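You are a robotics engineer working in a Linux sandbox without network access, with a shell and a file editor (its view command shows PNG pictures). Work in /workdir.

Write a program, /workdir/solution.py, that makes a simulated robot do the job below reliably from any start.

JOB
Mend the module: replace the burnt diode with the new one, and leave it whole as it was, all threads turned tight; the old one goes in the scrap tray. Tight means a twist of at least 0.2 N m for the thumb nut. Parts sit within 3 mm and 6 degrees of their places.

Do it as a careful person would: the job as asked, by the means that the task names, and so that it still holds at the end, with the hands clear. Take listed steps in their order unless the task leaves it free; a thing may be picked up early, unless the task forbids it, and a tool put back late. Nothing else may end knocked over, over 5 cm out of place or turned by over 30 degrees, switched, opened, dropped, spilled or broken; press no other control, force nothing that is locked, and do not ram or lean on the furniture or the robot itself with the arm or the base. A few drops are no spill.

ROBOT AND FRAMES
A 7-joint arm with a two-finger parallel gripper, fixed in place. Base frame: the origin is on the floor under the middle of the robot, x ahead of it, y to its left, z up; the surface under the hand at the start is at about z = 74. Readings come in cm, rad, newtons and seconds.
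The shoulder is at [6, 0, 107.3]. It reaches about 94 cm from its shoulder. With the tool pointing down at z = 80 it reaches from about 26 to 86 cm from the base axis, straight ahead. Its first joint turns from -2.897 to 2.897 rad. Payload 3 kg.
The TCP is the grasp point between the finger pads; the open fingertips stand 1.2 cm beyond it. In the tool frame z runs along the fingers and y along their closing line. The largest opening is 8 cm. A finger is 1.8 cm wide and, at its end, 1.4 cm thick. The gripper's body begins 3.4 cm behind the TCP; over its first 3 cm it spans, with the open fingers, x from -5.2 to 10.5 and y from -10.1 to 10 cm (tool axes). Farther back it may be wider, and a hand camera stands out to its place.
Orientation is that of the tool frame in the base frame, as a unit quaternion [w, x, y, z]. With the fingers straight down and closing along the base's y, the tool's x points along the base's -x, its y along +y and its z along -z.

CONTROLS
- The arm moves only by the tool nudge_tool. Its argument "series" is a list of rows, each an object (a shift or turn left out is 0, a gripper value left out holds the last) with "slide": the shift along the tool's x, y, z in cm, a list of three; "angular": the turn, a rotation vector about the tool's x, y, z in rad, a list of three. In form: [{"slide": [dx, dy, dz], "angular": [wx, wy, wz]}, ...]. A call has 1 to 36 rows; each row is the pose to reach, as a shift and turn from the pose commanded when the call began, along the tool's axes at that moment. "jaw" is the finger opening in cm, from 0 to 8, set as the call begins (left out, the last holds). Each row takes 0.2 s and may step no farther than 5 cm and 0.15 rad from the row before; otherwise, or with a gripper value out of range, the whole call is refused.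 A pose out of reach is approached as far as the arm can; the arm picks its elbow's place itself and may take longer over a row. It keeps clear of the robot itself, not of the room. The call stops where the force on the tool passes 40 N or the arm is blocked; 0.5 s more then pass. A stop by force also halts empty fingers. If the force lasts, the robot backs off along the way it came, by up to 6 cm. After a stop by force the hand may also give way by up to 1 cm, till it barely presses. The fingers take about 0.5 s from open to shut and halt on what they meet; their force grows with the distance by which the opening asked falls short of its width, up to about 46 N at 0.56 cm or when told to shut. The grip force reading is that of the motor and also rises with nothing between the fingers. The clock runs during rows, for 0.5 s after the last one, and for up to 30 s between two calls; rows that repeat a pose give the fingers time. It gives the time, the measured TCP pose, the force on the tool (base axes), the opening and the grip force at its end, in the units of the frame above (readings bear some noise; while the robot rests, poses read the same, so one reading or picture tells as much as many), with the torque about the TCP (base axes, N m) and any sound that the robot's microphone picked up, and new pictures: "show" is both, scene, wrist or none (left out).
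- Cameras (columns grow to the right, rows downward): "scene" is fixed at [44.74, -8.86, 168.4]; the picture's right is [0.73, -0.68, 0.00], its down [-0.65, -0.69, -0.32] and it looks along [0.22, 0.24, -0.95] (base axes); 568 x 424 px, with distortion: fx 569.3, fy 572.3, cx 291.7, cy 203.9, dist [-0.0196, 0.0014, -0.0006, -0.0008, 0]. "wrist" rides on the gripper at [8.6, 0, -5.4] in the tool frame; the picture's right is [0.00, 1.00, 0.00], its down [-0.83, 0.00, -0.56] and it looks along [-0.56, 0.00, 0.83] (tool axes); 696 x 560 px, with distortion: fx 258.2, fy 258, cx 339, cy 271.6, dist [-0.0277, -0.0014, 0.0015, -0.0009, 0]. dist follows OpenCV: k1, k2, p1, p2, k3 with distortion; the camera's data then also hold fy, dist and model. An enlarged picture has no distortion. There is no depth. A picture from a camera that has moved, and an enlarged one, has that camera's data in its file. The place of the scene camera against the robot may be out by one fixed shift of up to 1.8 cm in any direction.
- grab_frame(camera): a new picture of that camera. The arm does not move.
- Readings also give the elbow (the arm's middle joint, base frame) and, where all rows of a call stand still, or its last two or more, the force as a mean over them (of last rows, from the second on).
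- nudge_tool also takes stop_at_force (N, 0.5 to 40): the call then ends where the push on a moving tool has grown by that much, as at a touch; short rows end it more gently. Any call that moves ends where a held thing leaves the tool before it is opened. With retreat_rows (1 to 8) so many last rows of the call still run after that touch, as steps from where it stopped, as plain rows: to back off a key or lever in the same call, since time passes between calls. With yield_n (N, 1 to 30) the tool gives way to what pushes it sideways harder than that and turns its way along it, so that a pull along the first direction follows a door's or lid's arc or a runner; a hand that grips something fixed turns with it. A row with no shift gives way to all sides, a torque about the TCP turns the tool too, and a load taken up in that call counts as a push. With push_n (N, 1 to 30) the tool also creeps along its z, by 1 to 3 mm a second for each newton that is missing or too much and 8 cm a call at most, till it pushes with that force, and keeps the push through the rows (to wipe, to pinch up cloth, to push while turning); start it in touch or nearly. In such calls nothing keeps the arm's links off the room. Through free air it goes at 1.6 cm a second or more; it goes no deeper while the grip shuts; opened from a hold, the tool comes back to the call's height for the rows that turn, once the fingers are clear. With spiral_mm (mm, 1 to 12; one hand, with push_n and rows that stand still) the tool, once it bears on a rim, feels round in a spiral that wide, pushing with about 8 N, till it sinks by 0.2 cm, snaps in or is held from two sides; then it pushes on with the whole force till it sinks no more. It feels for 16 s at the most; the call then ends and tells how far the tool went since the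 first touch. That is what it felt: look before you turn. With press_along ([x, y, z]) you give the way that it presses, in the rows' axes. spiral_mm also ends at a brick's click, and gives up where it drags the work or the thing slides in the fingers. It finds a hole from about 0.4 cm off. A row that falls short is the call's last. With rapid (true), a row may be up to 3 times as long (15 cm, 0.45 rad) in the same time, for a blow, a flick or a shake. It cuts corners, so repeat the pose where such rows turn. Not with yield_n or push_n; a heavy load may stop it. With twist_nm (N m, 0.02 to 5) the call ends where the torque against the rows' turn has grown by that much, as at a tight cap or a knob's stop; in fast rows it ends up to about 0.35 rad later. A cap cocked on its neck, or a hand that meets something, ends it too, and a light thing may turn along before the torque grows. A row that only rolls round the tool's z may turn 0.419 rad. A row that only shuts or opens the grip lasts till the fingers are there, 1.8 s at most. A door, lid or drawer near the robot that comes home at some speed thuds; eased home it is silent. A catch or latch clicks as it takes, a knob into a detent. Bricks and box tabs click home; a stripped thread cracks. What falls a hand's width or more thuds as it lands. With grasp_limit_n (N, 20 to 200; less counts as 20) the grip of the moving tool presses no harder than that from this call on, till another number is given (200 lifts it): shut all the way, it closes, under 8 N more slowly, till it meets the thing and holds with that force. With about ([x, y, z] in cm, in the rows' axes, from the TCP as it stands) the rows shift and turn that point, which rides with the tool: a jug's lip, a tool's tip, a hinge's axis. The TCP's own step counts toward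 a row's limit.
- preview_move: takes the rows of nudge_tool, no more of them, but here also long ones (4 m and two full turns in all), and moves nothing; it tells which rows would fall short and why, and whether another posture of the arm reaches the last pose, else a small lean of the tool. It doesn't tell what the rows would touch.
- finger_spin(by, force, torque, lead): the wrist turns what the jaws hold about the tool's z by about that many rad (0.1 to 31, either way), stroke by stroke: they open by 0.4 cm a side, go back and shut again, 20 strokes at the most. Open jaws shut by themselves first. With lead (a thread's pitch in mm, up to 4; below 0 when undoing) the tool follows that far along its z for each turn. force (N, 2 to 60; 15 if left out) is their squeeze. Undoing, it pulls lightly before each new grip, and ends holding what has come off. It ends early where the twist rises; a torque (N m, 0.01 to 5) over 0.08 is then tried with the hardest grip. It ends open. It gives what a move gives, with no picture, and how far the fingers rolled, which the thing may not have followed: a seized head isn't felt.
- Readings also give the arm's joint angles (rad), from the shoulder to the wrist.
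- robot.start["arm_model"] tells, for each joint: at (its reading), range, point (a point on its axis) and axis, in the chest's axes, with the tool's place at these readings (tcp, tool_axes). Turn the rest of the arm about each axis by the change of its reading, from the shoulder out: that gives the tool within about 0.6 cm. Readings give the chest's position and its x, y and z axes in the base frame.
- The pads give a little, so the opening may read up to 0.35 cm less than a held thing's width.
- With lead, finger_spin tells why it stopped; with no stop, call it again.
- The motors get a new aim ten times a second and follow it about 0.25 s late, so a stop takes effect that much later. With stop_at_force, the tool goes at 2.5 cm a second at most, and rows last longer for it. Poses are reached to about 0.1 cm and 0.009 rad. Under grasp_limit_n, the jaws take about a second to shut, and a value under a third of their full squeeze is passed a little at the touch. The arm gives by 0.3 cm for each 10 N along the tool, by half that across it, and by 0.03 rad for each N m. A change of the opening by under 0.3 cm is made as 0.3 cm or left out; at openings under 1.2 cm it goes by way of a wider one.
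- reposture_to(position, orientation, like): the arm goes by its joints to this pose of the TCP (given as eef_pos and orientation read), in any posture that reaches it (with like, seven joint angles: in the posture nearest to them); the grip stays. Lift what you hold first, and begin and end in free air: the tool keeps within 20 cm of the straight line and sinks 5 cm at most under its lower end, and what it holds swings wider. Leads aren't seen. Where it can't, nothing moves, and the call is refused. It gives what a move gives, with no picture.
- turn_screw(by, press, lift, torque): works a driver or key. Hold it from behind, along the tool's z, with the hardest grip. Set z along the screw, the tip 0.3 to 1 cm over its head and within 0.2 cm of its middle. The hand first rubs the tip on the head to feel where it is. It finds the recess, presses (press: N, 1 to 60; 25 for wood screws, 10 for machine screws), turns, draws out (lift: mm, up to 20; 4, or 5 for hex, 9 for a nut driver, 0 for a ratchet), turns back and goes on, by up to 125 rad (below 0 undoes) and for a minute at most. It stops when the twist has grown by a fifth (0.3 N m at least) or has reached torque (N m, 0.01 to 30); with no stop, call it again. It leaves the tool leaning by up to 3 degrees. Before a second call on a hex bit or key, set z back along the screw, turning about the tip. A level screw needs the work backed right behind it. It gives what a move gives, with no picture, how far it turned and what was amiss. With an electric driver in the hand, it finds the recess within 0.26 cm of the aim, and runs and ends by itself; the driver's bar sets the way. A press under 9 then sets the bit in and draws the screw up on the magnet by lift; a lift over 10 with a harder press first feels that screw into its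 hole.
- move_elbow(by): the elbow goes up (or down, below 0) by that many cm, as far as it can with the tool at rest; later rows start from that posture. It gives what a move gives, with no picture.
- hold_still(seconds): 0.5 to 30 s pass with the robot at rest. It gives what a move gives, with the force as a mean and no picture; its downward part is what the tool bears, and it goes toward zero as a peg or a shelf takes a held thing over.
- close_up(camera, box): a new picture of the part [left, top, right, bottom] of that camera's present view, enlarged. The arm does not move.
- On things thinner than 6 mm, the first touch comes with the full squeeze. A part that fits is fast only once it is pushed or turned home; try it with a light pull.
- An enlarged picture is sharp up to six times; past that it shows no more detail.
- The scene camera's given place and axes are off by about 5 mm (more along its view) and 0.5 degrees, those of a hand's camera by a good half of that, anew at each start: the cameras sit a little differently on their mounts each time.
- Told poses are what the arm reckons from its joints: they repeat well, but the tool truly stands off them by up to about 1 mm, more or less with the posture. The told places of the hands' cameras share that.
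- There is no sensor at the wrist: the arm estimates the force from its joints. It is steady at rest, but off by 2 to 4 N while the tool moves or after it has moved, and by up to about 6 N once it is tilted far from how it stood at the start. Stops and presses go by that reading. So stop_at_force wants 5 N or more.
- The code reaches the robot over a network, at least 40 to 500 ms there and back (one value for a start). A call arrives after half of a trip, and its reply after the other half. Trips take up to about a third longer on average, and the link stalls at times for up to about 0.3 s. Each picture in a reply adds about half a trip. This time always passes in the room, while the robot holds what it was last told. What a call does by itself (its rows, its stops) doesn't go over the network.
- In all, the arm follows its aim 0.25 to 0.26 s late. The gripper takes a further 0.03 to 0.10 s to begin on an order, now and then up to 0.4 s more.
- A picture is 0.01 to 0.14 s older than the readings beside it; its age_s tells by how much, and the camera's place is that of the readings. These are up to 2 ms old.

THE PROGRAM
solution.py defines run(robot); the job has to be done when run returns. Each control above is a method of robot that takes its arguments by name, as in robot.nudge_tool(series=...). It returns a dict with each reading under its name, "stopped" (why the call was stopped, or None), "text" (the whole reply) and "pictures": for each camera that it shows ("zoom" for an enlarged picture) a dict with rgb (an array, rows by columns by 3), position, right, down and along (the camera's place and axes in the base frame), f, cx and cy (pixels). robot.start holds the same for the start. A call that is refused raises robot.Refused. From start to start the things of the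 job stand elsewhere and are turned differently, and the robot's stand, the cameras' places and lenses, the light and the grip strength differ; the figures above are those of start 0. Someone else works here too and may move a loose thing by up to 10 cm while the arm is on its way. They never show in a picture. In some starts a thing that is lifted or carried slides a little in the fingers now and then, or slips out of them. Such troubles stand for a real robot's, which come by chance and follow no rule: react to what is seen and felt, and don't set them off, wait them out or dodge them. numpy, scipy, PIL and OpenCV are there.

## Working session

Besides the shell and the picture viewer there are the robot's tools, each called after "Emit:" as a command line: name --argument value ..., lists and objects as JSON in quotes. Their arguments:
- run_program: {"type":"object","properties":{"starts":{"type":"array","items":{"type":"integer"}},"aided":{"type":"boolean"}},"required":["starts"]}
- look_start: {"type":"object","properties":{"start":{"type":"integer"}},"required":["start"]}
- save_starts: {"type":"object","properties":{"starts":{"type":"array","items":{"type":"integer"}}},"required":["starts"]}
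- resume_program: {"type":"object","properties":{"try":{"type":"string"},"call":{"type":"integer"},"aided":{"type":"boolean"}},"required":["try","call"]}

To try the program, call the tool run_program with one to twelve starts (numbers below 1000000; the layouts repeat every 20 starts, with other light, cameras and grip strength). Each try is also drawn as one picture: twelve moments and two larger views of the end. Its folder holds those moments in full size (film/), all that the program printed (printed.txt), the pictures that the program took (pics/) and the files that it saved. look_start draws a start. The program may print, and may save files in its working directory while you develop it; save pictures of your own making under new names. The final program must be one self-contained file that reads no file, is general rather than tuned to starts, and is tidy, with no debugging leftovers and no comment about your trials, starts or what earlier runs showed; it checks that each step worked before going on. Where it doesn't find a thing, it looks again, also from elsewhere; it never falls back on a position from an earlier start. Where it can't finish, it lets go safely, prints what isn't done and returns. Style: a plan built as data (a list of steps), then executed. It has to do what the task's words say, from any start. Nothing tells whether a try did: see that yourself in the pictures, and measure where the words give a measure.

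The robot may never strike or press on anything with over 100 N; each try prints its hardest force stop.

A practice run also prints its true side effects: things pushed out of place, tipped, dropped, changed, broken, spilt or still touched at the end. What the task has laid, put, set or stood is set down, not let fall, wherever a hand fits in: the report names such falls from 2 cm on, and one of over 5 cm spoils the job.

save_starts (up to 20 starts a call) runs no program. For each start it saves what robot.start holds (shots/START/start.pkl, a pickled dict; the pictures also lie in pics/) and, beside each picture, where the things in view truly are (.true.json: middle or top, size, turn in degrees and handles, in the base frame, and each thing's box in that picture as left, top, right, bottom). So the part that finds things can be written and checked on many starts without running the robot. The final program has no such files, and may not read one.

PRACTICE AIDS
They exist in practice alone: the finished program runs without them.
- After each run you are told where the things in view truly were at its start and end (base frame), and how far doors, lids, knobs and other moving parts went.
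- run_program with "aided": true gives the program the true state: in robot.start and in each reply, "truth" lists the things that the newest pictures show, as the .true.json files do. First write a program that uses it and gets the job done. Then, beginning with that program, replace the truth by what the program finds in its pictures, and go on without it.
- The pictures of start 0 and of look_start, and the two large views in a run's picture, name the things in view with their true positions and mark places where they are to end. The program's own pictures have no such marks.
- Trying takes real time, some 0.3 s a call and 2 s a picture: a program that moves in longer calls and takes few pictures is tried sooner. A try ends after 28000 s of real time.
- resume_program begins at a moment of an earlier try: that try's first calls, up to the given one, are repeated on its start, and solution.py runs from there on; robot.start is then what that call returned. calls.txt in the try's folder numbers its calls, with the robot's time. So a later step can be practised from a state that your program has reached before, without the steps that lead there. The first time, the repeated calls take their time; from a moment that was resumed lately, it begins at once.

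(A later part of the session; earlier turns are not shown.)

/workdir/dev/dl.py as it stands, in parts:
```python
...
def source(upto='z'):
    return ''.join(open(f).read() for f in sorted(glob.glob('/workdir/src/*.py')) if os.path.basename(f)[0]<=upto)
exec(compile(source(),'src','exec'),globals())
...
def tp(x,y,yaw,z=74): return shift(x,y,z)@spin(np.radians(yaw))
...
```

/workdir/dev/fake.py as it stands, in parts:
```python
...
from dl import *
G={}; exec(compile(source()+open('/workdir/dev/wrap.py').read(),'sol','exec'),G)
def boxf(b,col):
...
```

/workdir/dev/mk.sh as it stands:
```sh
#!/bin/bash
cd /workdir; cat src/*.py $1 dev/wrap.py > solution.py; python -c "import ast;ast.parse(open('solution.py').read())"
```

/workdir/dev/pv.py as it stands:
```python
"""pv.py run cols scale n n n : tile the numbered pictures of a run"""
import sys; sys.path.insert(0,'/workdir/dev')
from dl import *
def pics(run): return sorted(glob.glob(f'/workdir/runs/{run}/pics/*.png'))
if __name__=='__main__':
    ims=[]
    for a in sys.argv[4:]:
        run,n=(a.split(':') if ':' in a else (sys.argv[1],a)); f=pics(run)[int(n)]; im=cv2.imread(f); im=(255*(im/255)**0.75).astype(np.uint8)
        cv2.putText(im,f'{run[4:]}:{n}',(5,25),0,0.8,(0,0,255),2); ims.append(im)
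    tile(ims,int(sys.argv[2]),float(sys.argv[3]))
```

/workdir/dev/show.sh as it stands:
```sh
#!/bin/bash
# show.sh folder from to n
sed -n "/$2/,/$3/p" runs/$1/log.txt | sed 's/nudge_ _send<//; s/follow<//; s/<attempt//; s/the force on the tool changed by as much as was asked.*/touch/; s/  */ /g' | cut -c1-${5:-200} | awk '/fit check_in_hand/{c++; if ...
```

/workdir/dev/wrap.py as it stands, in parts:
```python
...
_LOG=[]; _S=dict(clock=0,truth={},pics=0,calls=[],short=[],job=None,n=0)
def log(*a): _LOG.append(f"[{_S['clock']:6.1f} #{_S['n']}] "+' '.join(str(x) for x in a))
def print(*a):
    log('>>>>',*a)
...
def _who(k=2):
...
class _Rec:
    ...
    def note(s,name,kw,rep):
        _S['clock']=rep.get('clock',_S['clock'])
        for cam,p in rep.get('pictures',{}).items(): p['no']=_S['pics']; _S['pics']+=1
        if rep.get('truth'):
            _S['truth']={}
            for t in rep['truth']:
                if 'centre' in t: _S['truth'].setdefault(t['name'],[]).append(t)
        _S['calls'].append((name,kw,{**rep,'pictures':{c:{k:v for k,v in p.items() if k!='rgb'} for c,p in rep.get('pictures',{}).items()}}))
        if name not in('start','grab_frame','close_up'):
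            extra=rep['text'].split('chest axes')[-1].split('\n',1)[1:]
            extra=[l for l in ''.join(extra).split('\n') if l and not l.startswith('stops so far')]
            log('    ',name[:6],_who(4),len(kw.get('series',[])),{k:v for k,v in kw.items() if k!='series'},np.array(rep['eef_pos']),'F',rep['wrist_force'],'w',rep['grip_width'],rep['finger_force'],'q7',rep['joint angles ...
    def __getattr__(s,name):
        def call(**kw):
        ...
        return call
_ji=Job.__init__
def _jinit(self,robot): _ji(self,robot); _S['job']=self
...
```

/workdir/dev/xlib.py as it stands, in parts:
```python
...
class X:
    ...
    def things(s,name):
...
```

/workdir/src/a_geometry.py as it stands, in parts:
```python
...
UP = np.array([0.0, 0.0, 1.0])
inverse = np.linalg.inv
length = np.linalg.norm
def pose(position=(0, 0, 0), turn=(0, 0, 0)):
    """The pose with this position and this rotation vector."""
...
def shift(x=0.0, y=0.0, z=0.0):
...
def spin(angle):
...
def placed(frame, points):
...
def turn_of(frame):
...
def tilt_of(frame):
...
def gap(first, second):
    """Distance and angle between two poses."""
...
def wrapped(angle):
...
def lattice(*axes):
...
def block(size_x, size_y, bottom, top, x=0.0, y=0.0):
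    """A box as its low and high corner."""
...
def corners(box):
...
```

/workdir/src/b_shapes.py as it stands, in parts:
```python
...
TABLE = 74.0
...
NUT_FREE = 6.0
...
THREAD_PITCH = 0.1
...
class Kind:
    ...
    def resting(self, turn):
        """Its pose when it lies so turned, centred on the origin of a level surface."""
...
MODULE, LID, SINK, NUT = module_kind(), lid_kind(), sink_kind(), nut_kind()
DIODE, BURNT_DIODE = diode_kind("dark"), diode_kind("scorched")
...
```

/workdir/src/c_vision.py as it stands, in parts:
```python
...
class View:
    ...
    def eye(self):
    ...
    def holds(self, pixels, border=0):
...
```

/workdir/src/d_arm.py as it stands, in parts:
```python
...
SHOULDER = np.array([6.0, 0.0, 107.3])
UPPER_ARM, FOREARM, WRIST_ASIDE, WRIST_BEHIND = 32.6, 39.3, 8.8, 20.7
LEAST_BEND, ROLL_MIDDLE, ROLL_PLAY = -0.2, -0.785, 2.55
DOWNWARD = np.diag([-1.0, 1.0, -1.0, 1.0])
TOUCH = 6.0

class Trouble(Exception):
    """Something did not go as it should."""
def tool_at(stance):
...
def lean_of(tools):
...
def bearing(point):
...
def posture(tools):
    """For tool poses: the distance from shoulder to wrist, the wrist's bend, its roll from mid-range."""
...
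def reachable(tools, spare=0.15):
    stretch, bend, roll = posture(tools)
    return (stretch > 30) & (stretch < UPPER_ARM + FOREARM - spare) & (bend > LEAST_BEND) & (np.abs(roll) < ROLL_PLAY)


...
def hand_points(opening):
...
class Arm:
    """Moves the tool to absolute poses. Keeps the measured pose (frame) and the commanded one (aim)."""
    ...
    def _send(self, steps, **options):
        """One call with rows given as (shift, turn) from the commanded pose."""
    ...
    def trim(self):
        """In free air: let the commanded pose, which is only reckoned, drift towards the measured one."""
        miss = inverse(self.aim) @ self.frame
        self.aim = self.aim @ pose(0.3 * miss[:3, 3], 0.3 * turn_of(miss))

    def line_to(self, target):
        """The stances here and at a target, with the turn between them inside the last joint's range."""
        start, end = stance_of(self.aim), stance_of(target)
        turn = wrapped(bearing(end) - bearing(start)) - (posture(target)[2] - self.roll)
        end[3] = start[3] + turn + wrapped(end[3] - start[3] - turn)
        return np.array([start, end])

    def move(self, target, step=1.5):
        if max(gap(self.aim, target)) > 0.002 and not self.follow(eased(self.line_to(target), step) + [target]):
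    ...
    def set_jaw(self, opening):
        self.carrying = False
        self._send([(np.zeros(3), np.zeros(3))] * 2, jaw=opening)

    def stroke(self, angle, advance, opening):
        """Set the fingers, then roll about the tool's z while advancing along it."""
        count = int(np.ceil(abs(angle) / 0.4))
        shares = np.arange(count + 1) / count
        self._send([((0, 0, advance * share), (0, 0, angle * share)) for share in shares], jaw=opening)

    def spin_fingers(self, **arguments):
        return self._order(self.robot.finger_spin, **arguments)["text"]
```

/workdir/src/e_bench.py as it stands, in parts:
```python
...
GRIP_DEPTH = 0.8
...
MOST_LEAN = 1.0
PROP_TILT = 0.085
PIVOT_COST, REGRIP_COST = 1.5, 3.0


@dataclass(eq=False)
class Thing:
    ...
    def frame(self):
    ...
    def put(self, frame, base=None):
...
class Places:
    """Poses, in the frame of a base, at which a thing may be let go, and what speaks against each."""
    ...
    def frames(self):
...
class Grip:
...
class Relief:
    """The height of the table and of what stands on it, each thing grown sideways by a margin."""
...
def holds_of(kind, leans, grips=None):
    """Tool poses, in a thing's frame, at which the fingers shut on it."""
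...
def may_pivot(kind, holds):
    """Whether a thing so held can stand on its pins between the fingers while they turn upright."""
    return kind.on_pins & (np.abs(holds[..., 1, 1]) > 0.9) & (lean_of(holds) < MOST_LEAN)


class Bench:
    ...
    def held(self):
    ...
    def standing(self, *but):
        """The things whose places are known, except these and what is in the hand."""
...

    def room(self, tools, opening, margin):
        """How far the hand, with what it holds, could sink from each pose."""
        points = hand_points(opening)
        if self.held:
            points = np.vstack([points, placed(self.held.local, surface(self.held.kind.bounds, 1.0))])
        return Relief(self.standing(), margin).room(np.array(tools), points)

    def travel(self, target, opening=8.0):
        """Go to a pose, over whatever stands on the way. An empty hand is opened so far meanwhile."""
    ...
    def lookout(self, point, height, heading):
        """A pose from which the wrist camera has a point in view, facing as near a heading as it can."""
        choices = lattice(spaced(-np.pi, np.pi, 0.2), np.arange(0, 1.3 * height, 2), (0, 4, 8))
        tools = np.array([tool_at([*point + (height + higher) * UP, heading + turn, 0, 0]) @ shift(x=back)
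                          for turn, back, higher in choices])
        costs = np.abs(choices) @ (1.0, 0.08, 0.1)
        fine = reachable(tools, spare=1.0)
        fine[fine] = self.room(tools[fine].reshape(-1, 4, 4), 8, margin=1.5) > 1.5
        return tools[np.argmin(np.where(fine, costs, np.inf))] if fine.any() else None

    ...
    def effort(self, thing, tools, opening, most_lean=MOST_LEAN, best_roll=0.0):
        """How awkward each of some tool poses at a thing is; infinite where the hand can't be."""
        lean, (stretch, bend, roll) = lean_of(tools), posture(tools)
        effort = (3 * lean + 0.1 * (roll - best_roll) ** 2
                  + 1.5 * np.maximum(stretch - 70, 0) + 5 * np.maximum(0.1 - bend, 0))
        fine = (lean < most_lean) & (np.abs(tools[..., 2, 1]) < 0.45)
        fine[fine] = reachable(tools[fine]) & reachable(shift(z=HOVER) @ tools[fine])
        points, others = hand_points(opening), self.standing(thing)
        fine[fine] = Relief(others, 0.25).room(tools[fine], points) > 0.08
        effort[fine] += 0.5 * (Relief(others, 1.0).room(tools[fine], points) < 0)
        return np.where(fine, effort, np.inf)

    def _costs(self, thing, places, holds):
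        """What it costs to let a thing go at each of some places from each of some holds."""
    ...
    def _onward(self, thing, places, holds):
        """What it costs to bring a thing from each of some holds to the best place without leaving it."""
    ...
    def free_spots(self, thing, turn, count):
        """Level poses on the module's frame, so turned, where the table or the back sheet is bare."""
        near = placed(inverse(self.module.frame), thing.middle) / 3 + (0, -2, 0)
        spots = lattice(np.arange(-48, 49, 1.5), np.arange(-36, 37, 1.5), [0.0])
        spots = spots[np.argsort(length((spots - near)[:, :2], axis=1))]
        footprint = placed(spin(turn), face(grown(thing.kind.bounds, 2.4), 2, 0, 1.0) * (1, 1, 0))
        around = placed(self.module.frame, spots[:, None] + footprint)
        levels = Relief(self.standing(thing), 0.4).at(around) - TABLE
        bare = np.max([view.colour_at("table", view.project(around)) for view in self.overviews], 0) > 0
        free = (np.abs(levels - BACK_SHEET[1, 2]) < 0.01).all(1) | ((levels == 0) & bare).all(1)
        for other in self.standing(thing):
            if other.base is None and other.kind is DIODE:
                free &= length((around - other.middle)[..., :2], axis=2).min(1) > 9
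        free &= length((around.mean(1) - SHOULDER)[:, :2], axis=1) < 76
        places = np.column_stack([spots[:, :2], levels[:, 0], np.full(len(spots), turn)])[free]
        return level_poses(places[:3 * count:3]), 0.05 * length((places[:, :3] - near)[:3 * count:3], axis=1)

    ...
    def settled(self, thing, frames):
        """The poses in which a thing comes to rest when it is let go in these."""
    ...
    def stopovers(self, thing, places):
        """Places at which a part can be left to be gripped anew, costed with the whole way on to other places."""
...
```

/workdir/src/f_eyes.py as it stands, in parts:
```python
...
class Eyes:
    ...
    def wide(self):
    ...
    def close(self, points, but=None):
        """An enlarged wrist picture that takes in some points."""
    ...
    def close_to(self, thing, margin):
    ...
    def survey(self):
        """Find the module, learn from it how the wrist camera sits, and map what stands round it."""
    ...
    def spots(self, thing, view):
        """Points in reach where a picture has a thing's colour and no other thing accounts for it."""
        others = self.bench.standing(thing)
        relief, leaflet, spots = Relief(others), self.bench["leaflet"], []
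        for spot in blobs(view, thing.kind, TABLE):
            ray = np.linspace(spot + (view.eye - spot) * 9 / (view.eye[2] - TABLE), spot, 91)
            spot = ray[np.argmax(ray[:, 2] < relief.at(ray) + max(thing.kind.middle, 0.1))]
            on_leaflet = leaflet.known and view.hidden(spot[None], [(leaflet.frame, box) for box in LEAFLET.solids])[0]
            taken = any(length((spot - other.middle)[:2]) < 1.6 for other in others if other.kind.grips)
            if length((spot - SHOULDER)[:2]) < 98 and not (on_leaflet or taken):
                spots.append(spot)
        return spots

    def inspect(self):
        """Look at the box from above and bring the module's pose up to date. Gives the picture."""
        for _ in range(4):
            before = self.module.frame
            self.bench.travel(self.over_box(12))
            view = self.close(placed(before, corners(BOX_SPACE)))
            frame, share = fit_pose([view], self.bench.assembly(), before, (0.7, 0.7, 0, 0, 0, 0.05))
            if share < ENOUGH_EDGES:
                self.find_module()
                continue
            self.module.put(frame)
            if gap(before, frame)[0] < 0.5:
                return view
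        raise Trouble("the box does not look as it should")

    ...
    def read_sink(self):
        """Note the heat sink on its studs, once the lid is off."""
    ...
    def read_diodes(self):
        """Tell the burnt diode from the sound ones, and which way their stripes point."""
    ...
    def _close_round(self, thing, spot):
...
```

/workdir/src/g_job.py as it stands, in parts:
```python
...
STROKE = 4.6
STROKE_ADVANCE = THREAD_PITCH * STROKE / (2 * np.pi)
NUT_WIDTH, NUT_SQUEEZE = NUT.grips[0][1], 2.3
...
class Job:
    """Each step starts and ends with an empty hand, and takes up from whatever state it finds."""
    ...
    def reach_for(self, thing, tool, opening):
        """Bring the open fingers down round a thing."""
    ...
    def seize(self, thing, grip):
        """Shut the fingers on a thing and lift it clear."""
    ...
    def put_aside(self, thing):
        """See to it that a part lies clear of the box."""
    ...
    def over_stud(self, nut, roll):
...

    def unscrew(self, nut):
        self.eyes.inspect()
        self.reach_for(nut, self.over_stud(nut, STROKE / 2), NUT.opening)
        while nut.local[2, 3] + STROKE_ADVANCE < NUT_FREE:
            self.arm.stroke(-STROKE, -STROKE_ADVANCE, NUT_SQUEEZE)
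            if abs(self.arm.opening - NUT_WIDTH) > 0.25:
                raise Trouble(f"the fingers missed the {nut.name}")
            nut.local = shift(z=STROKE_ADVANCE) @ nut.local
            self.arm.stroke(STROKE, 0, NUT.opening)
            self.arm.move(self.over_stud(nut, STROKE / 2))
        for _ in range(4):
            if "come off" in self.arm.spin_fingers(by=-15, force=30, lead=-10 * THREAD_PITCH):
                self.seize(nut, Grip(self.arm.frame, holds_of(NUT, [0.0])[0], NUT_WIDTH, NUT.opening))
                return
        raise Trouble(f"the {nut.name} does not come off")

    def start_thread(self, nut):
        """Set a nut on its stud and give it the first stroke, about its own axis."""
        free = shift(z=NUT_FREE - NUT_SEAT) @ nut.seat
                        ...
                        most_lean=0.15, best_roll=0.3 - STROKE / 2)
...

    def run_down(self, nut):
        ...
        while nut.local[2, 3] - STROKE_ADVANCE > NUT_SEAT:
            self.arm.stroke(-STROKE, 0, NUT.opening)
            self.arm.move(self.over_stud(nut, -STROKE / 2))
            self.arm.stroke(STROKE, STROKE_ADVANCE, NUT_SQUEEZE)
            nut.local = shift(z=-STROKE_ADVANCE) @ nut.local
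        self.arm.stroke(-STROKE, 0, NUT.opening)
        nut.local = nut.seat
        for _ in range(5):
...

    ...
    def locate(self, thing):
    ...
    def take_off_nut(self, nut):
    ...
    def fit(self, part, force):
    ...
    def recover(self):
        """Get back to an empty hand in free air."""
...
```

```bash
cd /workdir && cp -r src src_v2 && python - <<'E'
import re
def sub(f,a,b,n=1):
    s=open(f).read(); assert s.count(a)>=1,(f,a); open(f,'w').write(s.replace(a,b) if n==0 else s.replace(a,b,n))
f='src/d_arm.py'
sub(f,"LEAST_BEND, ROLL_MIDDLE, ROLL_PLAY = -0.2, -0.785, 2.55\n","LEAST_BEND, ROLL_MIDDLE, ROLL_PLAY = -0.2, -0.785, 2.55\nEASY_STRETCH = 64.0                             # up to which the elbow can swing to give any roll\n")
sub(f,"""    return (stretch > 30) & (stretch < UPPER_ARM + FOREARM - spare) & (bend > LEAST_BEND) & (np.abs(roll) < ROLL_PLAY)
""","""    longest = np.where(np.abs(roll) < ROLL_PLAY, UPPER_ARM + FOREARM - spare, EASY_STRETCH)
    return (stretch > 30) & (stretch < longest) & (bend > LEAST_BEND)
""")
sub(f,"""        miss = inverse(self.aim) @ self.frame
        self.aim = self.aim @ pose(0.3 * miss[:3, 3], 0.3 * turn_of(miss))
""","""        miss = inverse(self.aim) @ self.frame
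        slide = miss[:3, 3] - 0.7 * np.clip(miss[:3, 3], -0.12, 0.12)
        self.aim = self.aim @ pose(slide, 0.3 * turn_of(miss))
""")
sub(f,"""        turn = wrapped(bearing(end) - bearing(start)) - (posture(target)[2] - self.roll)
        end[3] = start[3] + turn + wrapped(end[3] - start[3] - turn)
""","""        turn = wrapped(bearing(end) - bearing(start)) - (posture(target)[2] - self.roll)
        if max(gap(self.aim, target) * np.array([0.02, 1])) < 0.2:
            turn = 0.0
        end[3] = start[3] + turn + wrapped(end[3] - start[3] - turn)
""")
sub(f,"""        self._send([(np.zeros(3), np.zeros(3))] * 2, jaw=opening)
""","""        self._send([(np.zeros(3), np.zeros(3))] * 2, jaw=opening)
        if opening > 0:
            self.trim()
""")
sub(f,"""for share in shares], jaw=opening)
""","""for share in shares], jaw=opening)
        if self.halted:
            raise Trouble("the fingers were held up as they turned")
        if abs(self.opening - opening) < 0.12:
            self.trim()
""")
f='src/e_bench.py'
sub(f,"""    return kind.on_pins & (np.abs(holds[..., 1, 1]) > 0.9) & (lean_of(holds) < MOST_LEAN)
""","""    return kind.on_pins & (np.abs(holds[..., 1, 1]) > 0.9) & (lean_of(holds) > 0.12) & (lean_of(holds) < MOST_LEAN)
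""")
sub(f,"""        effort = (3 * lean + 0.1 * (roll - best_roll) ** 2
""","""        effort = (3 * lean + 0.1 * (roll - best_roll) ** 2 + 4 * np.maximum(np.abs(roll) - ROLL_PLAY, 0)
""")
sub(f,"""        fine = reachable(tools, spare=1.0)
""","""        fine = reachable(tools, spare=1.0) & (np.abs(posture(tools)[2]) < 2.2) & self.covers(tools[:, :3, 3])
""")
sub(f,"""    def room(self, tools, opening, margin):""","""    def covers(self, points):
        \"\"\"Which points lie over the part of the table on which the work goes on.\"\"\"
        local = placed(inverse(self.module.frame), points)
        return ((local > WORK_SPACE[0]) & (local < WORK_SPACE[1]))[..., :2].all(-1)

    def room(self, tools, opening, margin):""")
sub(f,"PIVOT_COST, REGRIP_COST = 1.5, 3.0\n","PIVOT_COST, REGRIP_COST = 1.5, 3.0\nWORK_SPACE = block(100, 64, 0, 0, y=6)\n")
sub(f,"""        spots = lattice(np.arange(-48, 49, 1.5), np.arange(-36, 37, 1.5), [0.0])
""","""        spots = lattice(*[np.arange(*WORK_SPACE[:, k], 1.5) for k in (0, 1)], [0.0])
""")
f='src/f_eyes.py'
sub(f,"if length((spot - SHOULDER)[:2]) < 98 and not (on_leaflet or taken):","if length((spot - SHOULDER)[:2]) < 98 and self.bench.covers(spot) and not (on_leaflet or taken):")
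f='src/g_job.py'
sub(f,"""            self.arm.stroke(-STROKE, -STROKE_ADVANCE, NUT_SQUEEZE)
""","""            self.arm.stroke(-STROKE, -STROKE_ADVANCE, 0 if nut.local is nut.seat else NUT_SQUEEZE)
""")
sub(f,"""        for _ in range(4):
            if "come off" in self.arm.spin_fingers(by=-15, force=30, lead=-10 * THREAD_PITCH):
                self.seize(nut, Grip(self.arm.frame, holds_of(NUT, [0.0])[0], NUT_WIDTH, NUT.opening))
                return
""","""        for _ in range(6):
            if "come off" in self.arm.spin_fingers(by=-10, force=45, lead=-10 * THREAD_PITCH):
                self.seize(nut, Grip(self.arm.frame, holds_of(NUT, [0.0])[0], NUT_WIDTH, NUT.opening))
                return
            self.arm.move(self.over_stud(nut, STROKE / 2))
""")
f='dev/wrap.py'
sub(f,"""rep['joint angles'][6],*[e[:110] for e in extra])""","""rep['joint angles'][6],*[e[:110] for e in extra])
            _S['last']=len(_LOG)-1""")
sub(f,"_ji=Job.__init__","""_ord=Arm._order
def _order(self,control,aim=None,**k):
    r=_ord(self,control,aim,**k)
    if aim is not None and length((self.frame-aim)[:3,3])>0.17: _LOG[_S['last']]+=f" MISS {(self.frame-aim)[:3,3]}"
    return r
Arm._order=_order
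_ji=Job.__init__""")
sub(f,"log('    ',name[:6],_who(4),","log('    ',name[:6],_who(5),")
E
grep -n "nut.local = nut.seat\|\.local is" src/g_job.py
```

```text
172:            self.arm.stroke(-STROKE, -STROKE_ADVANCE, 0 if nut.local is nut.seat else NUT_SQUEEZE)
208:        nut.local = nut.seat
```

```bash
cd /workdir && cat > dev/ed.py <<'E'
def sub(f,a,b):
    f=f if '/' in f else [x for x in __import__('glob').glob('/workdir/src/*.py') if x.split('/')[-1].startswith(f)][0]
    s=open(f).read(); assert s.count(a)==1,(f,s.count(a),a); open(f,'w').write(s.replace(a,b))
def between(f,start,end,new):
    f=f if '/' in f else [x for x in __import__('glob').glob('/workdir/src/*.py') if x.split('/')[-1].startswith(f)][0]
    s=open(f).read(); assert s.count(start)==1,(f,s.count(start),start); i=s.index(start); j=s.index(end,i+1) if end else len(s); open(f,'w').write(s[:i]+new+s[j:])
E
cd dev && python - <<'E'
from ed import *
between('d',"    def stroke(self","    def spin_fingers",'''    def stroke(self, angle, point, opening):
        """Set the fingers, then roll about the tool's z while shifting to a point."""
        count, way = int(np.ceil(abs(angle) / 0.4)), placed(inverse(self.aim), point)
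        self._send([(way * share, (0, 0, angle * share)) for share in np.arange(count + 1) / count], jaw=opening)
        if self.halted:
            raise Trouble("the fingers were held up as they turned")

''')
between('g',"    def unscrew(self","    def start_thread",'''    def swing_back(self, nut, angle):
        """Roll the open fingers round a nut, ready for the next stroke."""
        self.arm.stroke(angle, nut.middle + GRIP_DEPTH * UP, NUT.opening)
        self.arm.trim()

    def turn(self, nut, angle, squeeze=NUT_SQUEEZE):
        """One stroke on a nut; an angle below 0 undoes it."""
        nut.local = shift(z=-STROKE_ADVANCE * angle / STROKE) @ nut.local
        self.arm.stroke(angle, nut.middle + GRIP_DEPTH * UP, squeeze)
        if abs(self.arm.opening - NUT_WIDTH) > 0.3:
            raise Trouble(f"the fingers missed the {nut.name}")

    def unscrew(self, nut):
        self.eyes.inspect()
        self.reach_for(nut, self.over_stud(nut, STROKE / 2), NUT.opening)
        squeeze = 0
        while nut.local[2, 3] + STROKE_ADVANCE < NUT_FREE:
            self.turn(nut, -STROKE, squeeze)
            self.swing_back(nut, STROKE)
            squeeze = NUT_SQUEEZE
        for _ in range(6):
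            self.arm.move(self.over_stud(nut, STROKE / 2))
            if "come off" in self.arm.spin_fingers(by=-10, force=30, lead=-10 * THREAD_PITCH):
                self.seize(nut, Grip(self.arm.frame, holds_of(NUT, [0.0])[0], NUT_WIDTH, NUT.opening))
                return
        raise Trouble(f"the {nut.name} does not come off")

''')
sub('g','''            self.arm.stroke(-STROKE, 0, NUT.opening)
            self.arm.move(self.over_stud(nut, -STROKE / 2))
            self.arm.stroke(STROKE, STROKE_ADVANCE, NUT_SQUEEZE)
            nut.local = shift(z=-STROKE_ADVANCE) @ nut.local
        self.arm.stroke(-STROKE, 0, NUT.opening)
''','''            self.swing_back(nut, -STROKE)
            self.turn(nut, STROKE)
        self.swing_back(nut, -STROKE)
''')
E
cd .. && (python dev/fake.py 7 & python dev/fake.py 8; wait) 2>&1 | tail -12
```

```text
678s screw the first thumb nut on: The module is mended.
681s screw the first thumb nut on: END cpu 32s
seed 8 OK ['324s toppled burnt 3.32 -0.0']
365s plug in the new diode:   trouble: something is in the way under the new diode
594s plug in the new diode:   trouble: no grip on the new diode suits its place
797s plug in the new diode:   trouble: no grip on the new diode suits its place
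1000s plug in the new diode:   trouble: no grip on the new diode suits its place
1004s plug in the new diode: Not done: plug in the new diode; put the heat sink back; put the lid back; screw the second thumb nut on tight; screw the first thumb nut on tight
1007s plug in the new diode: END cpu 121s
seed 7 [('lid', np.float64(21.49), np.float64(0.0)), ('heat sink', np.float64(27.92), np.float64(0.0)), ('new', np.float64(5.09), np.float64(1.63)), {}] ['323s toppled burnt 4.09 -0.0', '374s toppled new 5.12 0.01', '375s hand collides [55. 24. 77.]']
```

```bash
cd /workdir && sed -i 's#runs/\$1/log.txt#$( [ -d runs/$1 ] \&\& echo runs/$1 || echo dev/fk/$1 )/log.txt#' dev/show.sh && dev/show.sh 7 "plug in the new" "no grip" 400 170 | grep -v "colours\|fit " | head -70
```

```text
[ 337.2 #138] >>>> plug in the new diode
[ 340.6 #139] travel 13 {'jaw': 8.0} [61.2 19.4 86. ] F [] w 8.0 0 q7 -1.2
[ 340.6 #140] put module inspect<bring<seat [ 61.2 19.4 74. -0. -0. -91.99] err [0. 0. 0.] yaw 0.0 tilt 0
[ 346.0 #141] travel 23 {'jaw': 5.1} [77.67 51.4 80.56] F [] w 5.1 0 q7 -2.64
[ 346.0 #142] put new diode check<pick<bring [ 78.2 51.6 74. -0. -0. -159.19] err [-0. 0. 0.] yaw -0.2 tilt 0
[ 347.0 #143] travel 1 {'jaw': np.float64(2.500000000000001)} [77.67 51.4 80.57] F [] w 2.5 0 q7 -2.64
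[ 350.4 #144] feel 13 {'stop_at_force': 6.0} [77.67 51.4 76.56] F [] w 2.5 0 q7 -2.61
[ 351.6 #145] set_jaw<seize 2 {'jaw': 0} [77.67 51.4 76.56] F [] w 1.13 0 q7 -2.61
[ 351.6 #145] put new diode seize<pick<bring hand [ 78.2 51.6 74. -0. -0. -159.19] err [-0. 0. 0.] yaw -0.2 tilt 0
[ 353.8 #146] move 7 {} [77.67 51.4 78.56] F [] w 1.13 0 q7 -2.63
[ 360.0 #147] travel 27 {} [50.98 41.84 79.56] F [] w 1.13 0 q7 -0.71
[ 360.0 #148] put new diode check_in_hand<hover<pivot hand [50.97 41.3 77.03 0.63 -0.64 88.01] err [0.02 0.01 0.03] yaw 0.0 tilt 0
[ 361.2 #149] move 2 {} [50.96 41.84 79.56] F [] w 1.13 0 q7 -0.71
[ 363.4 #150] feel 15 {'stop_at_force': 6.0} [50.96 41.84 77.16] F [] w 1.13 0 q7 -0.7 stopped: force MISS [-0. -0.01 1.34]
[ 364.6 #151] feel 10 {'stop_at_force': 6.0} [50.96 41.84 77.16] F [] w 1.13 0 q7 -0.7 stopped: force MISS [-0. -0.01 1.34]
[ 364.6 #151] >>>> trouble: something is in the way under the new diode
[ 366.8 #152] move 7 {} [50.96 41.84 79.16] F [] w 1.13 0 q7 -0.71
[ 370.2 #153] travel 13 {} [54.54 23.62 80.12] F [] w 1.13 0 q7 -1.25
[ 370.2 #154] put new diode check_in_hand<hover<set_down hand [ 54.82 23.15 77.61 0.49 -0.3 118. ] err [0.01 0.03 0.04] yaw 0.0 tilt 1
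[ 371.4 #155] move 2 {} [54.54 23.62 80.12] F [] w 1.13 0 q7 -1.24
[ 374.4 #156] feel 15 {'stop_at_force': 6.0} [54.54 23.62 77.17] F [] w 1.13 0 q7 -1.21 stopped: force MISS [0. 0. 0.76]
[ 374.4 #156] put new diode leave<set_down<put_aside [ 54.83 23.13 74.6 0. 0. 118.01] err [ 0.01 0.02 -2.96] yaw 0.0 tilt 1
[ 374.4 #157] !!!! toppled new 5.12 0.01
[ 374.4 #157] !!!! hand collides [55. 24. 77.]
[ 375.6 #157] set_jaw<let_go 2 {'jaw': 3.1} [54.54 23.62 77.17] F [] w 3.1 0 q7 -1.21
[ 378.0 #158] move 8 {} [54.54 23.62 81.17] F [] w 3.1 0 q7 -1.26
[ 381.8 #159] travel 15 {'jaw': 8.0} [61.2 19.4 86. ] F [] w 8.0 0 q7 -1.2
[ 381.8 #160] put module inspect<bring<seat [ 60.58 19.42 74. -0. -0. -92. ] err [-0. 0. 0.] yaw 0.0 tilt 0
[ 383.0 #161] travel 2 {'jaw': 8.0} [60.58 19.42 86. ] F [] w 8.0 0 q7 -1.19
[ 383.0 #162] put module inspect<bring<seat [ 60.58 19.42 74. -0. -0. -92. ] err [0. 0. 0.] yaw 0.0 tilt 0
[ 385.8 #163] travel 10 {'jaw': 5.1} [54.79 23.19 81.4 ] F [] w 5.1 0 q7 -1.57
[ 390.8 #165] travel 21 {'jaw': 8.0} [54.83 23.12 92. ] F [] w 8.0 0 q7 0.5
[ 393.2 #168] travel 8 {'jaw': 8.0} [53.06 22.13 84.2 ] F [] w 8.0 0 q7 0.6
[ 396.8 #170] travel 14 {'jaw': 8.0} [53.05 22.12 84.2 ] F [] w 8.0 0 q7 -0.9
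[ 396.8 #171] put new diode _identify<find<locate [ 54.83 23.06 75.2 -53.69 -89.34 89.34] err [-0.01 -0. 0. ] yaw -0.0 tilt 90
[ 399.8 #172] travel 11 {'jaw': 5.1} [52.94 22.06 80.58] F [] w 5.1 0 q7 -0.06
[ 399.8 #173] put new diode check<pick<bring [ 54.82 23.06 75.2 -53.68 -89.35 89.35] err [-0.01 -0.01 0. ] yaw 0.0 tilt 90
[ 400.8 #174] travel 1 {'jaw': np.float64(3.1000000000000005)} [52.93 22.05 80.58] F [] w 3.1 0 q7 -0.06
[ 404.2 #175] feel 13 {'stop_at_force': 6.0} [52.93 22.05 76.58] F [] w 3.1 0 q7 -0.06
[ 405.4 #176] set_jaw<seize 2 {'jaw': 0} [52.93 22.05 76.58] F [] w 1.73 0 q7 -0.06
[ 405.4 #176] put new diode seize<pick<bring hand [ 54.82 23.06 75.2 -53.68 -89.35 89.35] err [-0.01 -0.01 0. ] yaw 0.0 tilt 90
[ 407.6 #177] move 7 {} [52.93 22.05 78.58] F [] w 1.73 0 q7 -0.06
[ 409.4 #178] travel 5 {} [53.98 20.08 79.88] F [] w 1.73 0 q7 -0.1
[ 409.4 #179] put new diode check_in_hand<hover<set_down hand [ 55.91 21.11 78.5 -53.98 -89.81 88.99] err [ 0.03 0.02 -0.01] yaw -0.0 tilt 90
[ 410.6 #180] move 2 {} [53.95 20.06 79.88] F [] w 1.73 0 q7 -0.1
[ 414.0 #181] feel 15 {'stop_at_force': 6.0} [53.95 20.06 76.6 ] F [] w 1.73 0 q7 -0.1 stopped: force MISS [-0. -0. 0.4]
[ 414.0 #181] put new diode leave<set_down<bring [ 55.87 21.09 75.2 -53.68 -89.35 89.35] err [-0.01 -0.01 -3.3 ] yaw 0.0 tilt 90
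[ 415.2 #182] set_jaw<let_go 2 {'jaw': 3.1} [53.95 20.06 76.6 ] F [] w 3.1 0 q7 -0.1
[ 417.6 #183] move 8 {} [53.95 20.06 80.6 ] F [] w 3.1 0 q7 -0.1
[ 421.0 #184] travel 13 {'jaw': 8.0} [60.59 19.43 86. ] F [] w 8.0 0 q7 -1.19
[ 421.0 #185] put module inspect<bring<seat [ 60.59 19.43 74. -0. -0. -91.99] err [0. 0. 0.] yaw 0.0 tilt 0
[ 424.6 #186] travel 14 {'jaw': 5.1} [53.92 20.05 80.36] F [] w 5.1 0 q7 -0.11
[ 424.6 #187] put new diode check<pick<bring [ 55.86 21.08 75.2 -53.69 -89.34 89.34] err [ 0.02 0.01 -0.01] yaw -0.0 tilt 89
[ 425.8 #188] travel 2 {'jaw': np.float64(3.1)} [53.91 20.04 80.37] F [] w 3.1 0 q7 -0.11
[ 429.2 #189] feel 13 {'stop_at_force': 6.0} [53.91 20.04 76.36] F [] w 3.1 0 q7 -0.11
[ 430.4 #190] set_jaw<seize 2 {'jaw': 0} [53.91 20.04 76.36] F [] w 1.73 0 q7 -0.11
[ 430.4 #190] put new diode seize<pick<bring hand [ 55.86 21.08 75.2 -53.69 -89.34 89.34] err [ 0.02 0.01 -0.01] yaw -0.0 tilt 89
[ 432.6 #191] move 7 {} [53.91 20.04 78.36] F [] w 1.73 0 q7 -0.11
[ 434.2 #192] travel 4 {} [53.92 20.06 79.66] F [] w 1.73 0 q7 -0.11
[ 434.2 #193] put new diode check_in_hand<hover<set_down hand [ 55.98 21.15 78.47 -53.68 -89.33 89.35] err [ 0.13 0.07 -0.04] yaw -0.0 tilt 89
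[ 435.4 #194] move 2 {} [53.82 20. 79.66] F [] w 1.73 0 q7 -0.11
[ 438.8 #195] feel 15 {'stop_at_force': 6.0} [53.82 20. 76.36] F [] w 1.73 0 q7 -0.11 stopped: force MISS [0. 0. 0.37]
[ 438.8 #195] put new diode leave<set_down<bring [ 55.87 21.09 75.2 -53.68 -89.35 89.35] err [ 0.02 0.01 -3.31] yaw -0.0 tilt 89
[ 440.0 #196] set_jaw<let_go 2 {'jaw': 3.1} [53.82 20. 76.36] F [] w 3.1 0 q7 -0.11
[ 442.4 #197] move 8 {} [53.82 20. 80.36] F [] w 3.1 0 q7 -0.11
[ 446.0 #198] travel 14 {'jaw': 8.0} [60.59 19.43 86. ] F [] w 8.0 0 q7 -1.19
[ 446.0 #199] put module inspect<bring<seat [ 60.59 19.43 74. -0. -0. -91.99] err [0. 0. 0.] yaw 0.0 tilt 0
[ 449.6 #200] travel 14 {'jaw': 5.1} [53.92 20.05 80.37] F [] w 5.1 0 q7 -0.11
[ 449.6 #201] put new diode check<pick<bring [ 55.77 21.03 75.2 -53.7 -89.33 89.33] err [ 0.02 0.01 -0.01] yaw -0.0 tilt 89
[ 450.8 #202] travel 2 {'jaw': np.float64(3.1000000000000005)} [53.82 20. 80.37] F [] w 3.1 0 q7 -0.11
```

```bash
cd /workdir && cat > dev/e9.py <<'E'

def run(robot):
    job=Job(robot); job.survey(); h=job.bench['holder']
    for turn in (-0.6,0.9):
        job.bench.travel(job.bench.lookout(h.middle,9,bearing(h.middle)+turn)); job.eyes.close_to(h,0.5)
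E
dev/mk.sh dev/e9.py
```

```text
(no output)
```

Emit:
run_program --starts '[2]' --aided true

```text
start 2: the program ran to its end; ended at 40 s after 22 calls; force stops 0; side effects: none; picture: runs/018_start2/film.png
truly, at the start (base frame, cm): upturned module middle [36.6, 55.3, 77.1], turned -49.0 degrees; diode box lid middle [36.6, 55.3, 77.8], turned -49.0 degrees; diode middle [17.4, 71.7, 75.3], turned -33.0 degrees; thumb nut middle [33.3, 59.0, 80.1], turned -49.0 degrees; thumb nut middle [39.9, 51.5, 80.1], turned -49.0 degrees; scrap tray top [57.3, 40.0, 74.4], turned -45.0 degrees
truly, at the end (base frame, cm): upturned module middle [36.6, 55.3, 77.1], turned -49.0 degrees; diode box lid middle [36.6, 55.3, 77.8], turned -49.0 degrees; diode middle [17.4, 71.7, 75.3], turned -33.0 degrees; thumb nut middle [33.3, 59.0, 80.1], turned -49.0 degrees; thumb nut middle [39.9, 51.5, 80.1], turned -49.0 degrees; scrap tray top [57.3, 40.0, 74.4], turned -45.0 degrees; diode holder middle [23.3, 76.8, 74.8], turned -45.0 degrees; leaflet middle [64.0, 72.4, 87.3], turned -59.0 degrees
39s : END cpu 3s
```

```bash
cd /workdir && ls runs/018_start2/pics | grep png | tail -3; python dev/pv.py 018_start2 2 0.7 -1 -2
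```

```text
022_zoom.png
025_zoom.png
027_zoom.png
```

View /workdir/dev/t.png

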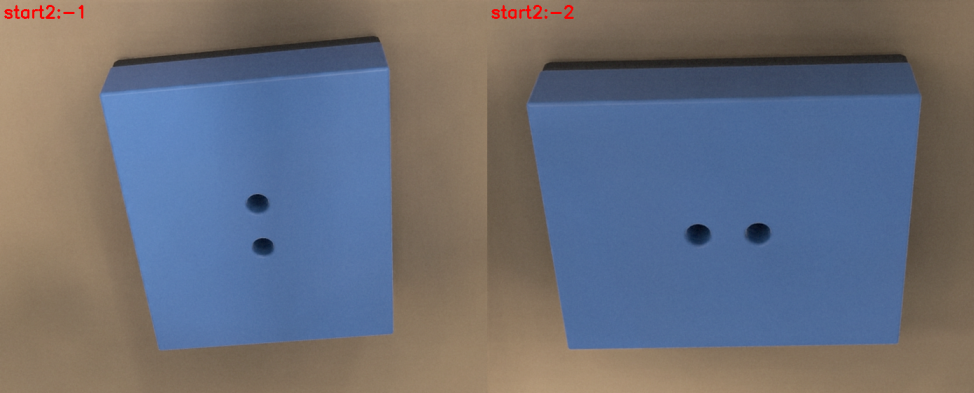

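```bash
cd /workdir && cat > dev/p4.py <<'E'
import sys; sys.path.insert(0,'/workdir/dev')
from dl import *
class A: frame=np.eye(4)
class V:
    def colour_at(s,n,p): return np.ones(p.shape[:-1])*(placed(inverse(b.module.frame),p)[...,1]>-19)*2-1
    def project(s,p): return p
b=Bench(A()); b.module.put(tp(61.2,19.4,-92)); b.overviews=[V()]
d=b['new diode']; d.put(b.module.frame@shift(-3,-22,0)@spin(.5)@DIODE.resting((np.pi/2,0,0)))
places=Places(b.module,(shift(z=1.1))[None],most_lean=.25)
parking=b.parking(d); holds=holds_of(DIODE,np.radians(np.arange(-180,180,15)),DIODE.grips[:2])
leaving=b._costs(d,parking,holds)
taking=b.effort(d,shift(z=0.5)@b.settled(d,parking.frames)[:,None]@holds,DIODE.opening)
tilt=np.array([tilt_of(f) for f in parking.frames]); isprop=np.isclose(tilt,PROP_TILT)
print(len(parking.local),isprop.sum())
L=np.arange(-180,180,15); nm=[f"{g}{s}{l}" for g in 'yx' for s in '-+' for l in L]
print('prop leave',[nm[i] for i in np.flatnonzero(np.isfinite(leaving[isprop]).any(0))])
print('prop take',[nm[i] for i in np.flatnonzero(np.isfinite(taking[isprop]).any(0))])
side=np.abs(parking.frames[:,2,1]-1)<.01
print('side take',[nm[i] for i in np.flatnonzero(np.isfinite(taking[side]).any(0))])
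print('side leave',[nm[i] for i in np.flatnonzero(np.isfinite(leaving[side]).any(0))])
end=np.abs(parking.frames[:,2,0]-1)<.01
print('end take',[nm[i] for i in np.flatnonzero(np.isfinite(taking[end]).any(0))])
up=tilt<.01
print('up leave',[nm[i] for i in np.flatnonzero(np.isfinite(leaving[up]).any(0))])
print('onward',[nm[i] for i in np.flatnonzero(np.isfinite(b._onward(d,places,holds)))])
s=b.stopovers(d,places); print(np.unique((s.costs-parking.costs).round(0)))
for z in (0.6,0.9,1.2,2,2.6,3.2):
  for op in (3.1,):
    ls=np.radians(np.arange(-80,81,1.)); T=np.array([tool_at([50,0,TABLE+z,0,0,0])@pose(turn=(0,l,0))@shift(z=-.8) for l in ls]); r=Relief([]).room(T,hand_points(op)); print(z,np.degrees(ls[r>.08][[0,-1]]))
E
python dev/p4.py
```

```text
540 36
prop leave ['x--30', 'x--15', 'x-0', 'x-15', 'x-30', 'x-45', 'x+-30', 'x+-15', 'x+0', 'x+15', 'x+30', 'x+45']
prop take ['y--45', 'y--30', 'y--15', 'y-0', 'y-15', 'y-30', 'y-45', 'y+-45', 'y+-30', 'y+-15', 'y+0', 'y+15', 'y+30', 'y+45', 'x--45', 'x--30', 'x--15', 'x-0', 'x-15', 'x-30', 'x-45', 'x+-45', 'x+-30', 'x+-15', 'x+0', 'x+15', 'x+30', 'x+45']
side take ['x--120', 'x--105', 'x--90', 'x--75', 'x--60', 'x--45', 'x+60', 'x+75', 'x+90', 'x+105', 'x+120', 'x+135']
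side leave ['x--120', 'x--105', 'x--90', 'x--75', 'x--60', 'x+60', 'x+75', 'x+90', 'x+105', 'x+120']
end take ['y-60', 'y-75', 'y-90', 'y-105', 'y-120', 'y-135', 'y+-120', 'y+-105', 'y+-90', 'y+-75', 'y+-60', 'y+-45']
up leave ['y--30', 'y--15', 'y-0', 'y-15', 'y-30', 'y-45', 'y+-30', 'y+-15', 'y+0', 'y+15', 'y+30', 'y+45', 'x--30', 'x--15', 'x-0', 'x-15', 'x-30', 'x-45', 'x+-30', 'x+-15', 'x+0', 'x+15', 'x+30', 'x+45']
onward ['y--45', 'y--30', 'y--15', 'y-0', 'y-15', 'y-30', 'y-45', 'y+-45', 'y+-30', 'y+-15', 'y+0', 'y+15', 'y+30', 'y+45']
[ 3.  4.  5.  9. 10. 19. 20. 21. 22. 53.]
0.6 [-7.  7.]
0.9 [-32.  32.]
1.2 [-36.  54.]
2 [-40.  60.]
2.6 [-42.  65.]
3.2 [-45.  70.]
```

```bash
cd /workdir && python dev/pv.py 016_start27 3 0.6 55 60 61 016_start32:33 016_start32:34 016_start32:35; grep -n "pic \[\|\] 0\.[0-9]* \[" runs/016_start32/log.txt | sed -n '/#11[0-9]/p' | cut -c1-170 | head; ls runs/016_start32/pics | grep png | sed -n 30,45p | tr '\n' ' '
```

```text
173:[ 276.8 #117]    colours _recognise<find<locate [29] 0.40 [77.97 11.29 77.2   0.    0.   90.83]
174:[ 276.8 #117] fit fit_simplest<_fit_loose<_recognise pic [29] share 0.56 change [ 0.05  0.67  0.    0.    0.   -1.17] 0.1s
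176:[ 276.8 #118] fit fit_simplest<_fit_loose<_recognise pic [30] share 0.23 change [ 0.5  -0.32  0.    0.    0.    3.83] 0.1s
146_zoom.png 147_zoom.png 150_zoom.png 152_zoom.png 154_zoom.png 156_zoom.png 159_wrist.png 160_zoom.png 162_zoom.png 164_zoom.png 165_scene.png 168_wrist.png 169_zoom.png 170_zoom.png 171_zoom.png 181_wrist.png 
```

View /workdir/dev/t.png

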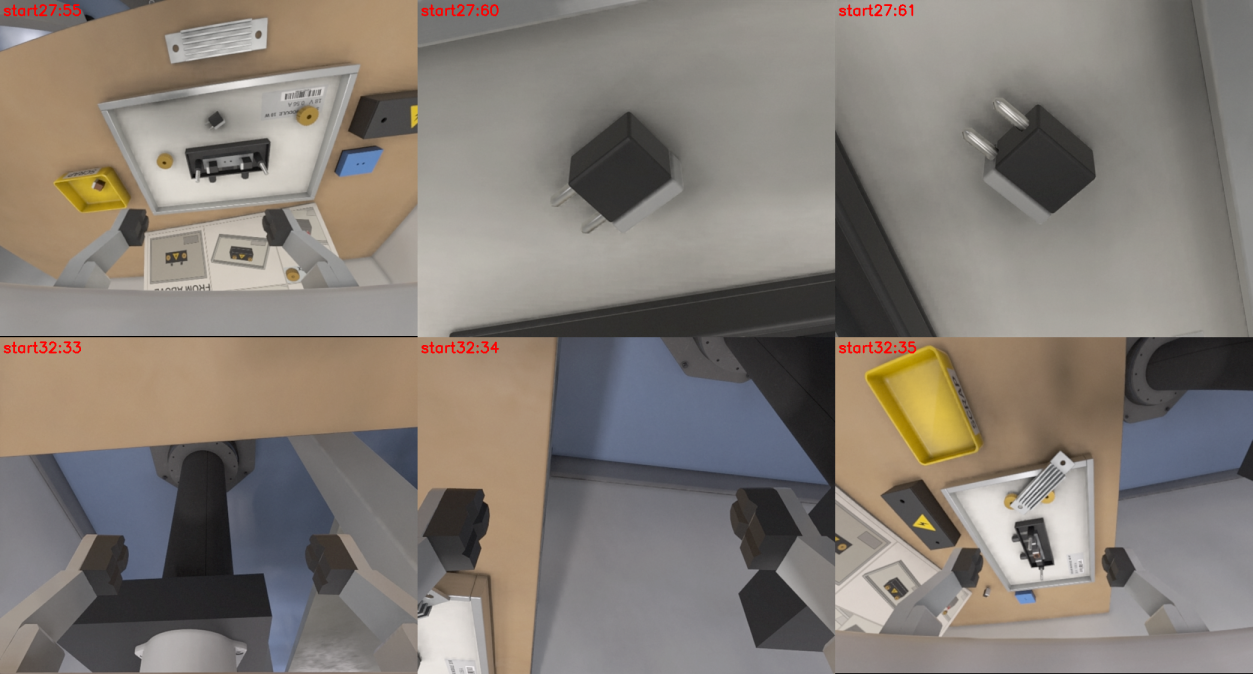

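```bash
cd /workdir && cat > dev/drop.py <<'E'

# ---- practice only: lets carried things fall
import os as _os, pickle as _pk
_D=dict(rows=None,rng=None,plan=None)
_follow=Arm.follow
def _dfollow(self,tools,**options):
    if self.carrying and _D['rows'] is not None and not options:
        if _D['rows']<len(tools):
            k=_D['rows']; _D['rows']=None
            if k: _follow(self,tools[:k])
            self.carrying=False; log('!!!! DROP',_S['job'].bench.held.name,self.frame[:3,3])
            _follow(self,[self.aim]*2,jaw=min(8,self.opening+1.5)); _follow(self,tools[k:k+2]); raise Trouble('induced drop')
        _D['rows']-=len(tools)
    return _follow(self,tools,**options)
Arm.follow=_dfollow
E
cat dev/drop.py > dev/e10.py; cat >> dev/e10.py <<'E'
def run(robot):
    job=Job(robot); b,e=job.bench,job.eyes; rng=np.random.default_rng(int(abs(robot.start['pictures']['wrist']['f']*1000))); data=[]
    def keep(v): return dict(no=v.no,hiders=v.hiders)
    def fall(action,thing,hi):
        _D['rows']=int(rng.integers(3,hi))
        try: action(thing); _D['rows']=None; return True
        except Trouble as t:
            if 'induced' not in str(t) and 'slipped' not in str(t): raise
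        _D['rows']=None; job.recover(); last=thing.frame; point=thing.middle*(1,1,0)+TABLE*UP; rec=dict(name=thing.name,last=last,wide=[],mid=[],close=[],white=e.white['wrist'],mounting=e.mounting)
        for turn in (-0.6,0.9):
            b.travel(b.lookout(point,18,bearing(point)+turn)); rec['wide'].append(keep(e.wide())); rec['mid'].append(keep(e.close(point+corners(block(15,15,0,3)))))
        name={'first nut':'thumb nut','second nut':'thumb nut','lid':'diode box lid','heat sink':'heat sink','burnt diode':'burnt diode'}.get(thing.name,'diode')
        taken=[t.middle for t in b.standing() if t.kind is thing.kind]
        ts=[t for t in _S['truth'].get(name,[]) if all(length(t['centre']-m)>1.0 for m in taken)]
        if not ts: _S['short'].append(thing.name+' gone'); return True
        t=min(ts,key=lambda t:length(t['centre']-point)); c=np.array(t['centre']); rec['truth']=t
        rec['things']={n:(x.frame,x.base is b.module) for n,x in b.things.items() if x.known}; rec['seat']=thing.seat
        thing.put(shift(*c-UP*thing.kind.bounds[1,2]/2)@spin(np.radians(t['yaw'])))
        for turn in (-0.6,0.9):
            st=b.lookout(c,10,bearing(c)+turn)
            if st is not None: b.travel(st); rec['close'].append(keep(e._close_round(thing,c)))
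        L=placed(inverse(b.module.frame),c); data.append(rec); _pk.dump(data,open('drops.pkl','wb'))
        _S['short'].append(f"{thing.name[:7]} {np.round(L,1)} t{t['tilt']} d{length((c-point)[:2]):.0f}")
        big=thing.kind in (LID,SINK)
        return not (abs(L[0])<7+4*big and abs(L[1])<3+2*big and (big or thing.kind is NUT))
    job.survey(); job.locate(b['scrap tray']); job.locate(b['new diode'])
    late=rng.integers(3)
    for n in ('first nut','second nut'):
        if late: job.take_off_nut(b[n])
        elif not fall(job.take_off_nut,b[n],18): pass
    if late==2: job.put_aside(b['lid'])
    elif not fall(job.put_aside,b['lid'],26): return
    job.read_sink()
    if not fall(job.put_aside,b['heat sink'],24): return
    job.read_diodes()
    for n in ('burnt diode','sound diode','other sound diode'): fall(job.scrap,b[n],22)
    fall(lambda t:job.fit(t,24),b['new diode'],34)
E
dev/mk.sh dev/e10.py
```

```text
(no output)
```

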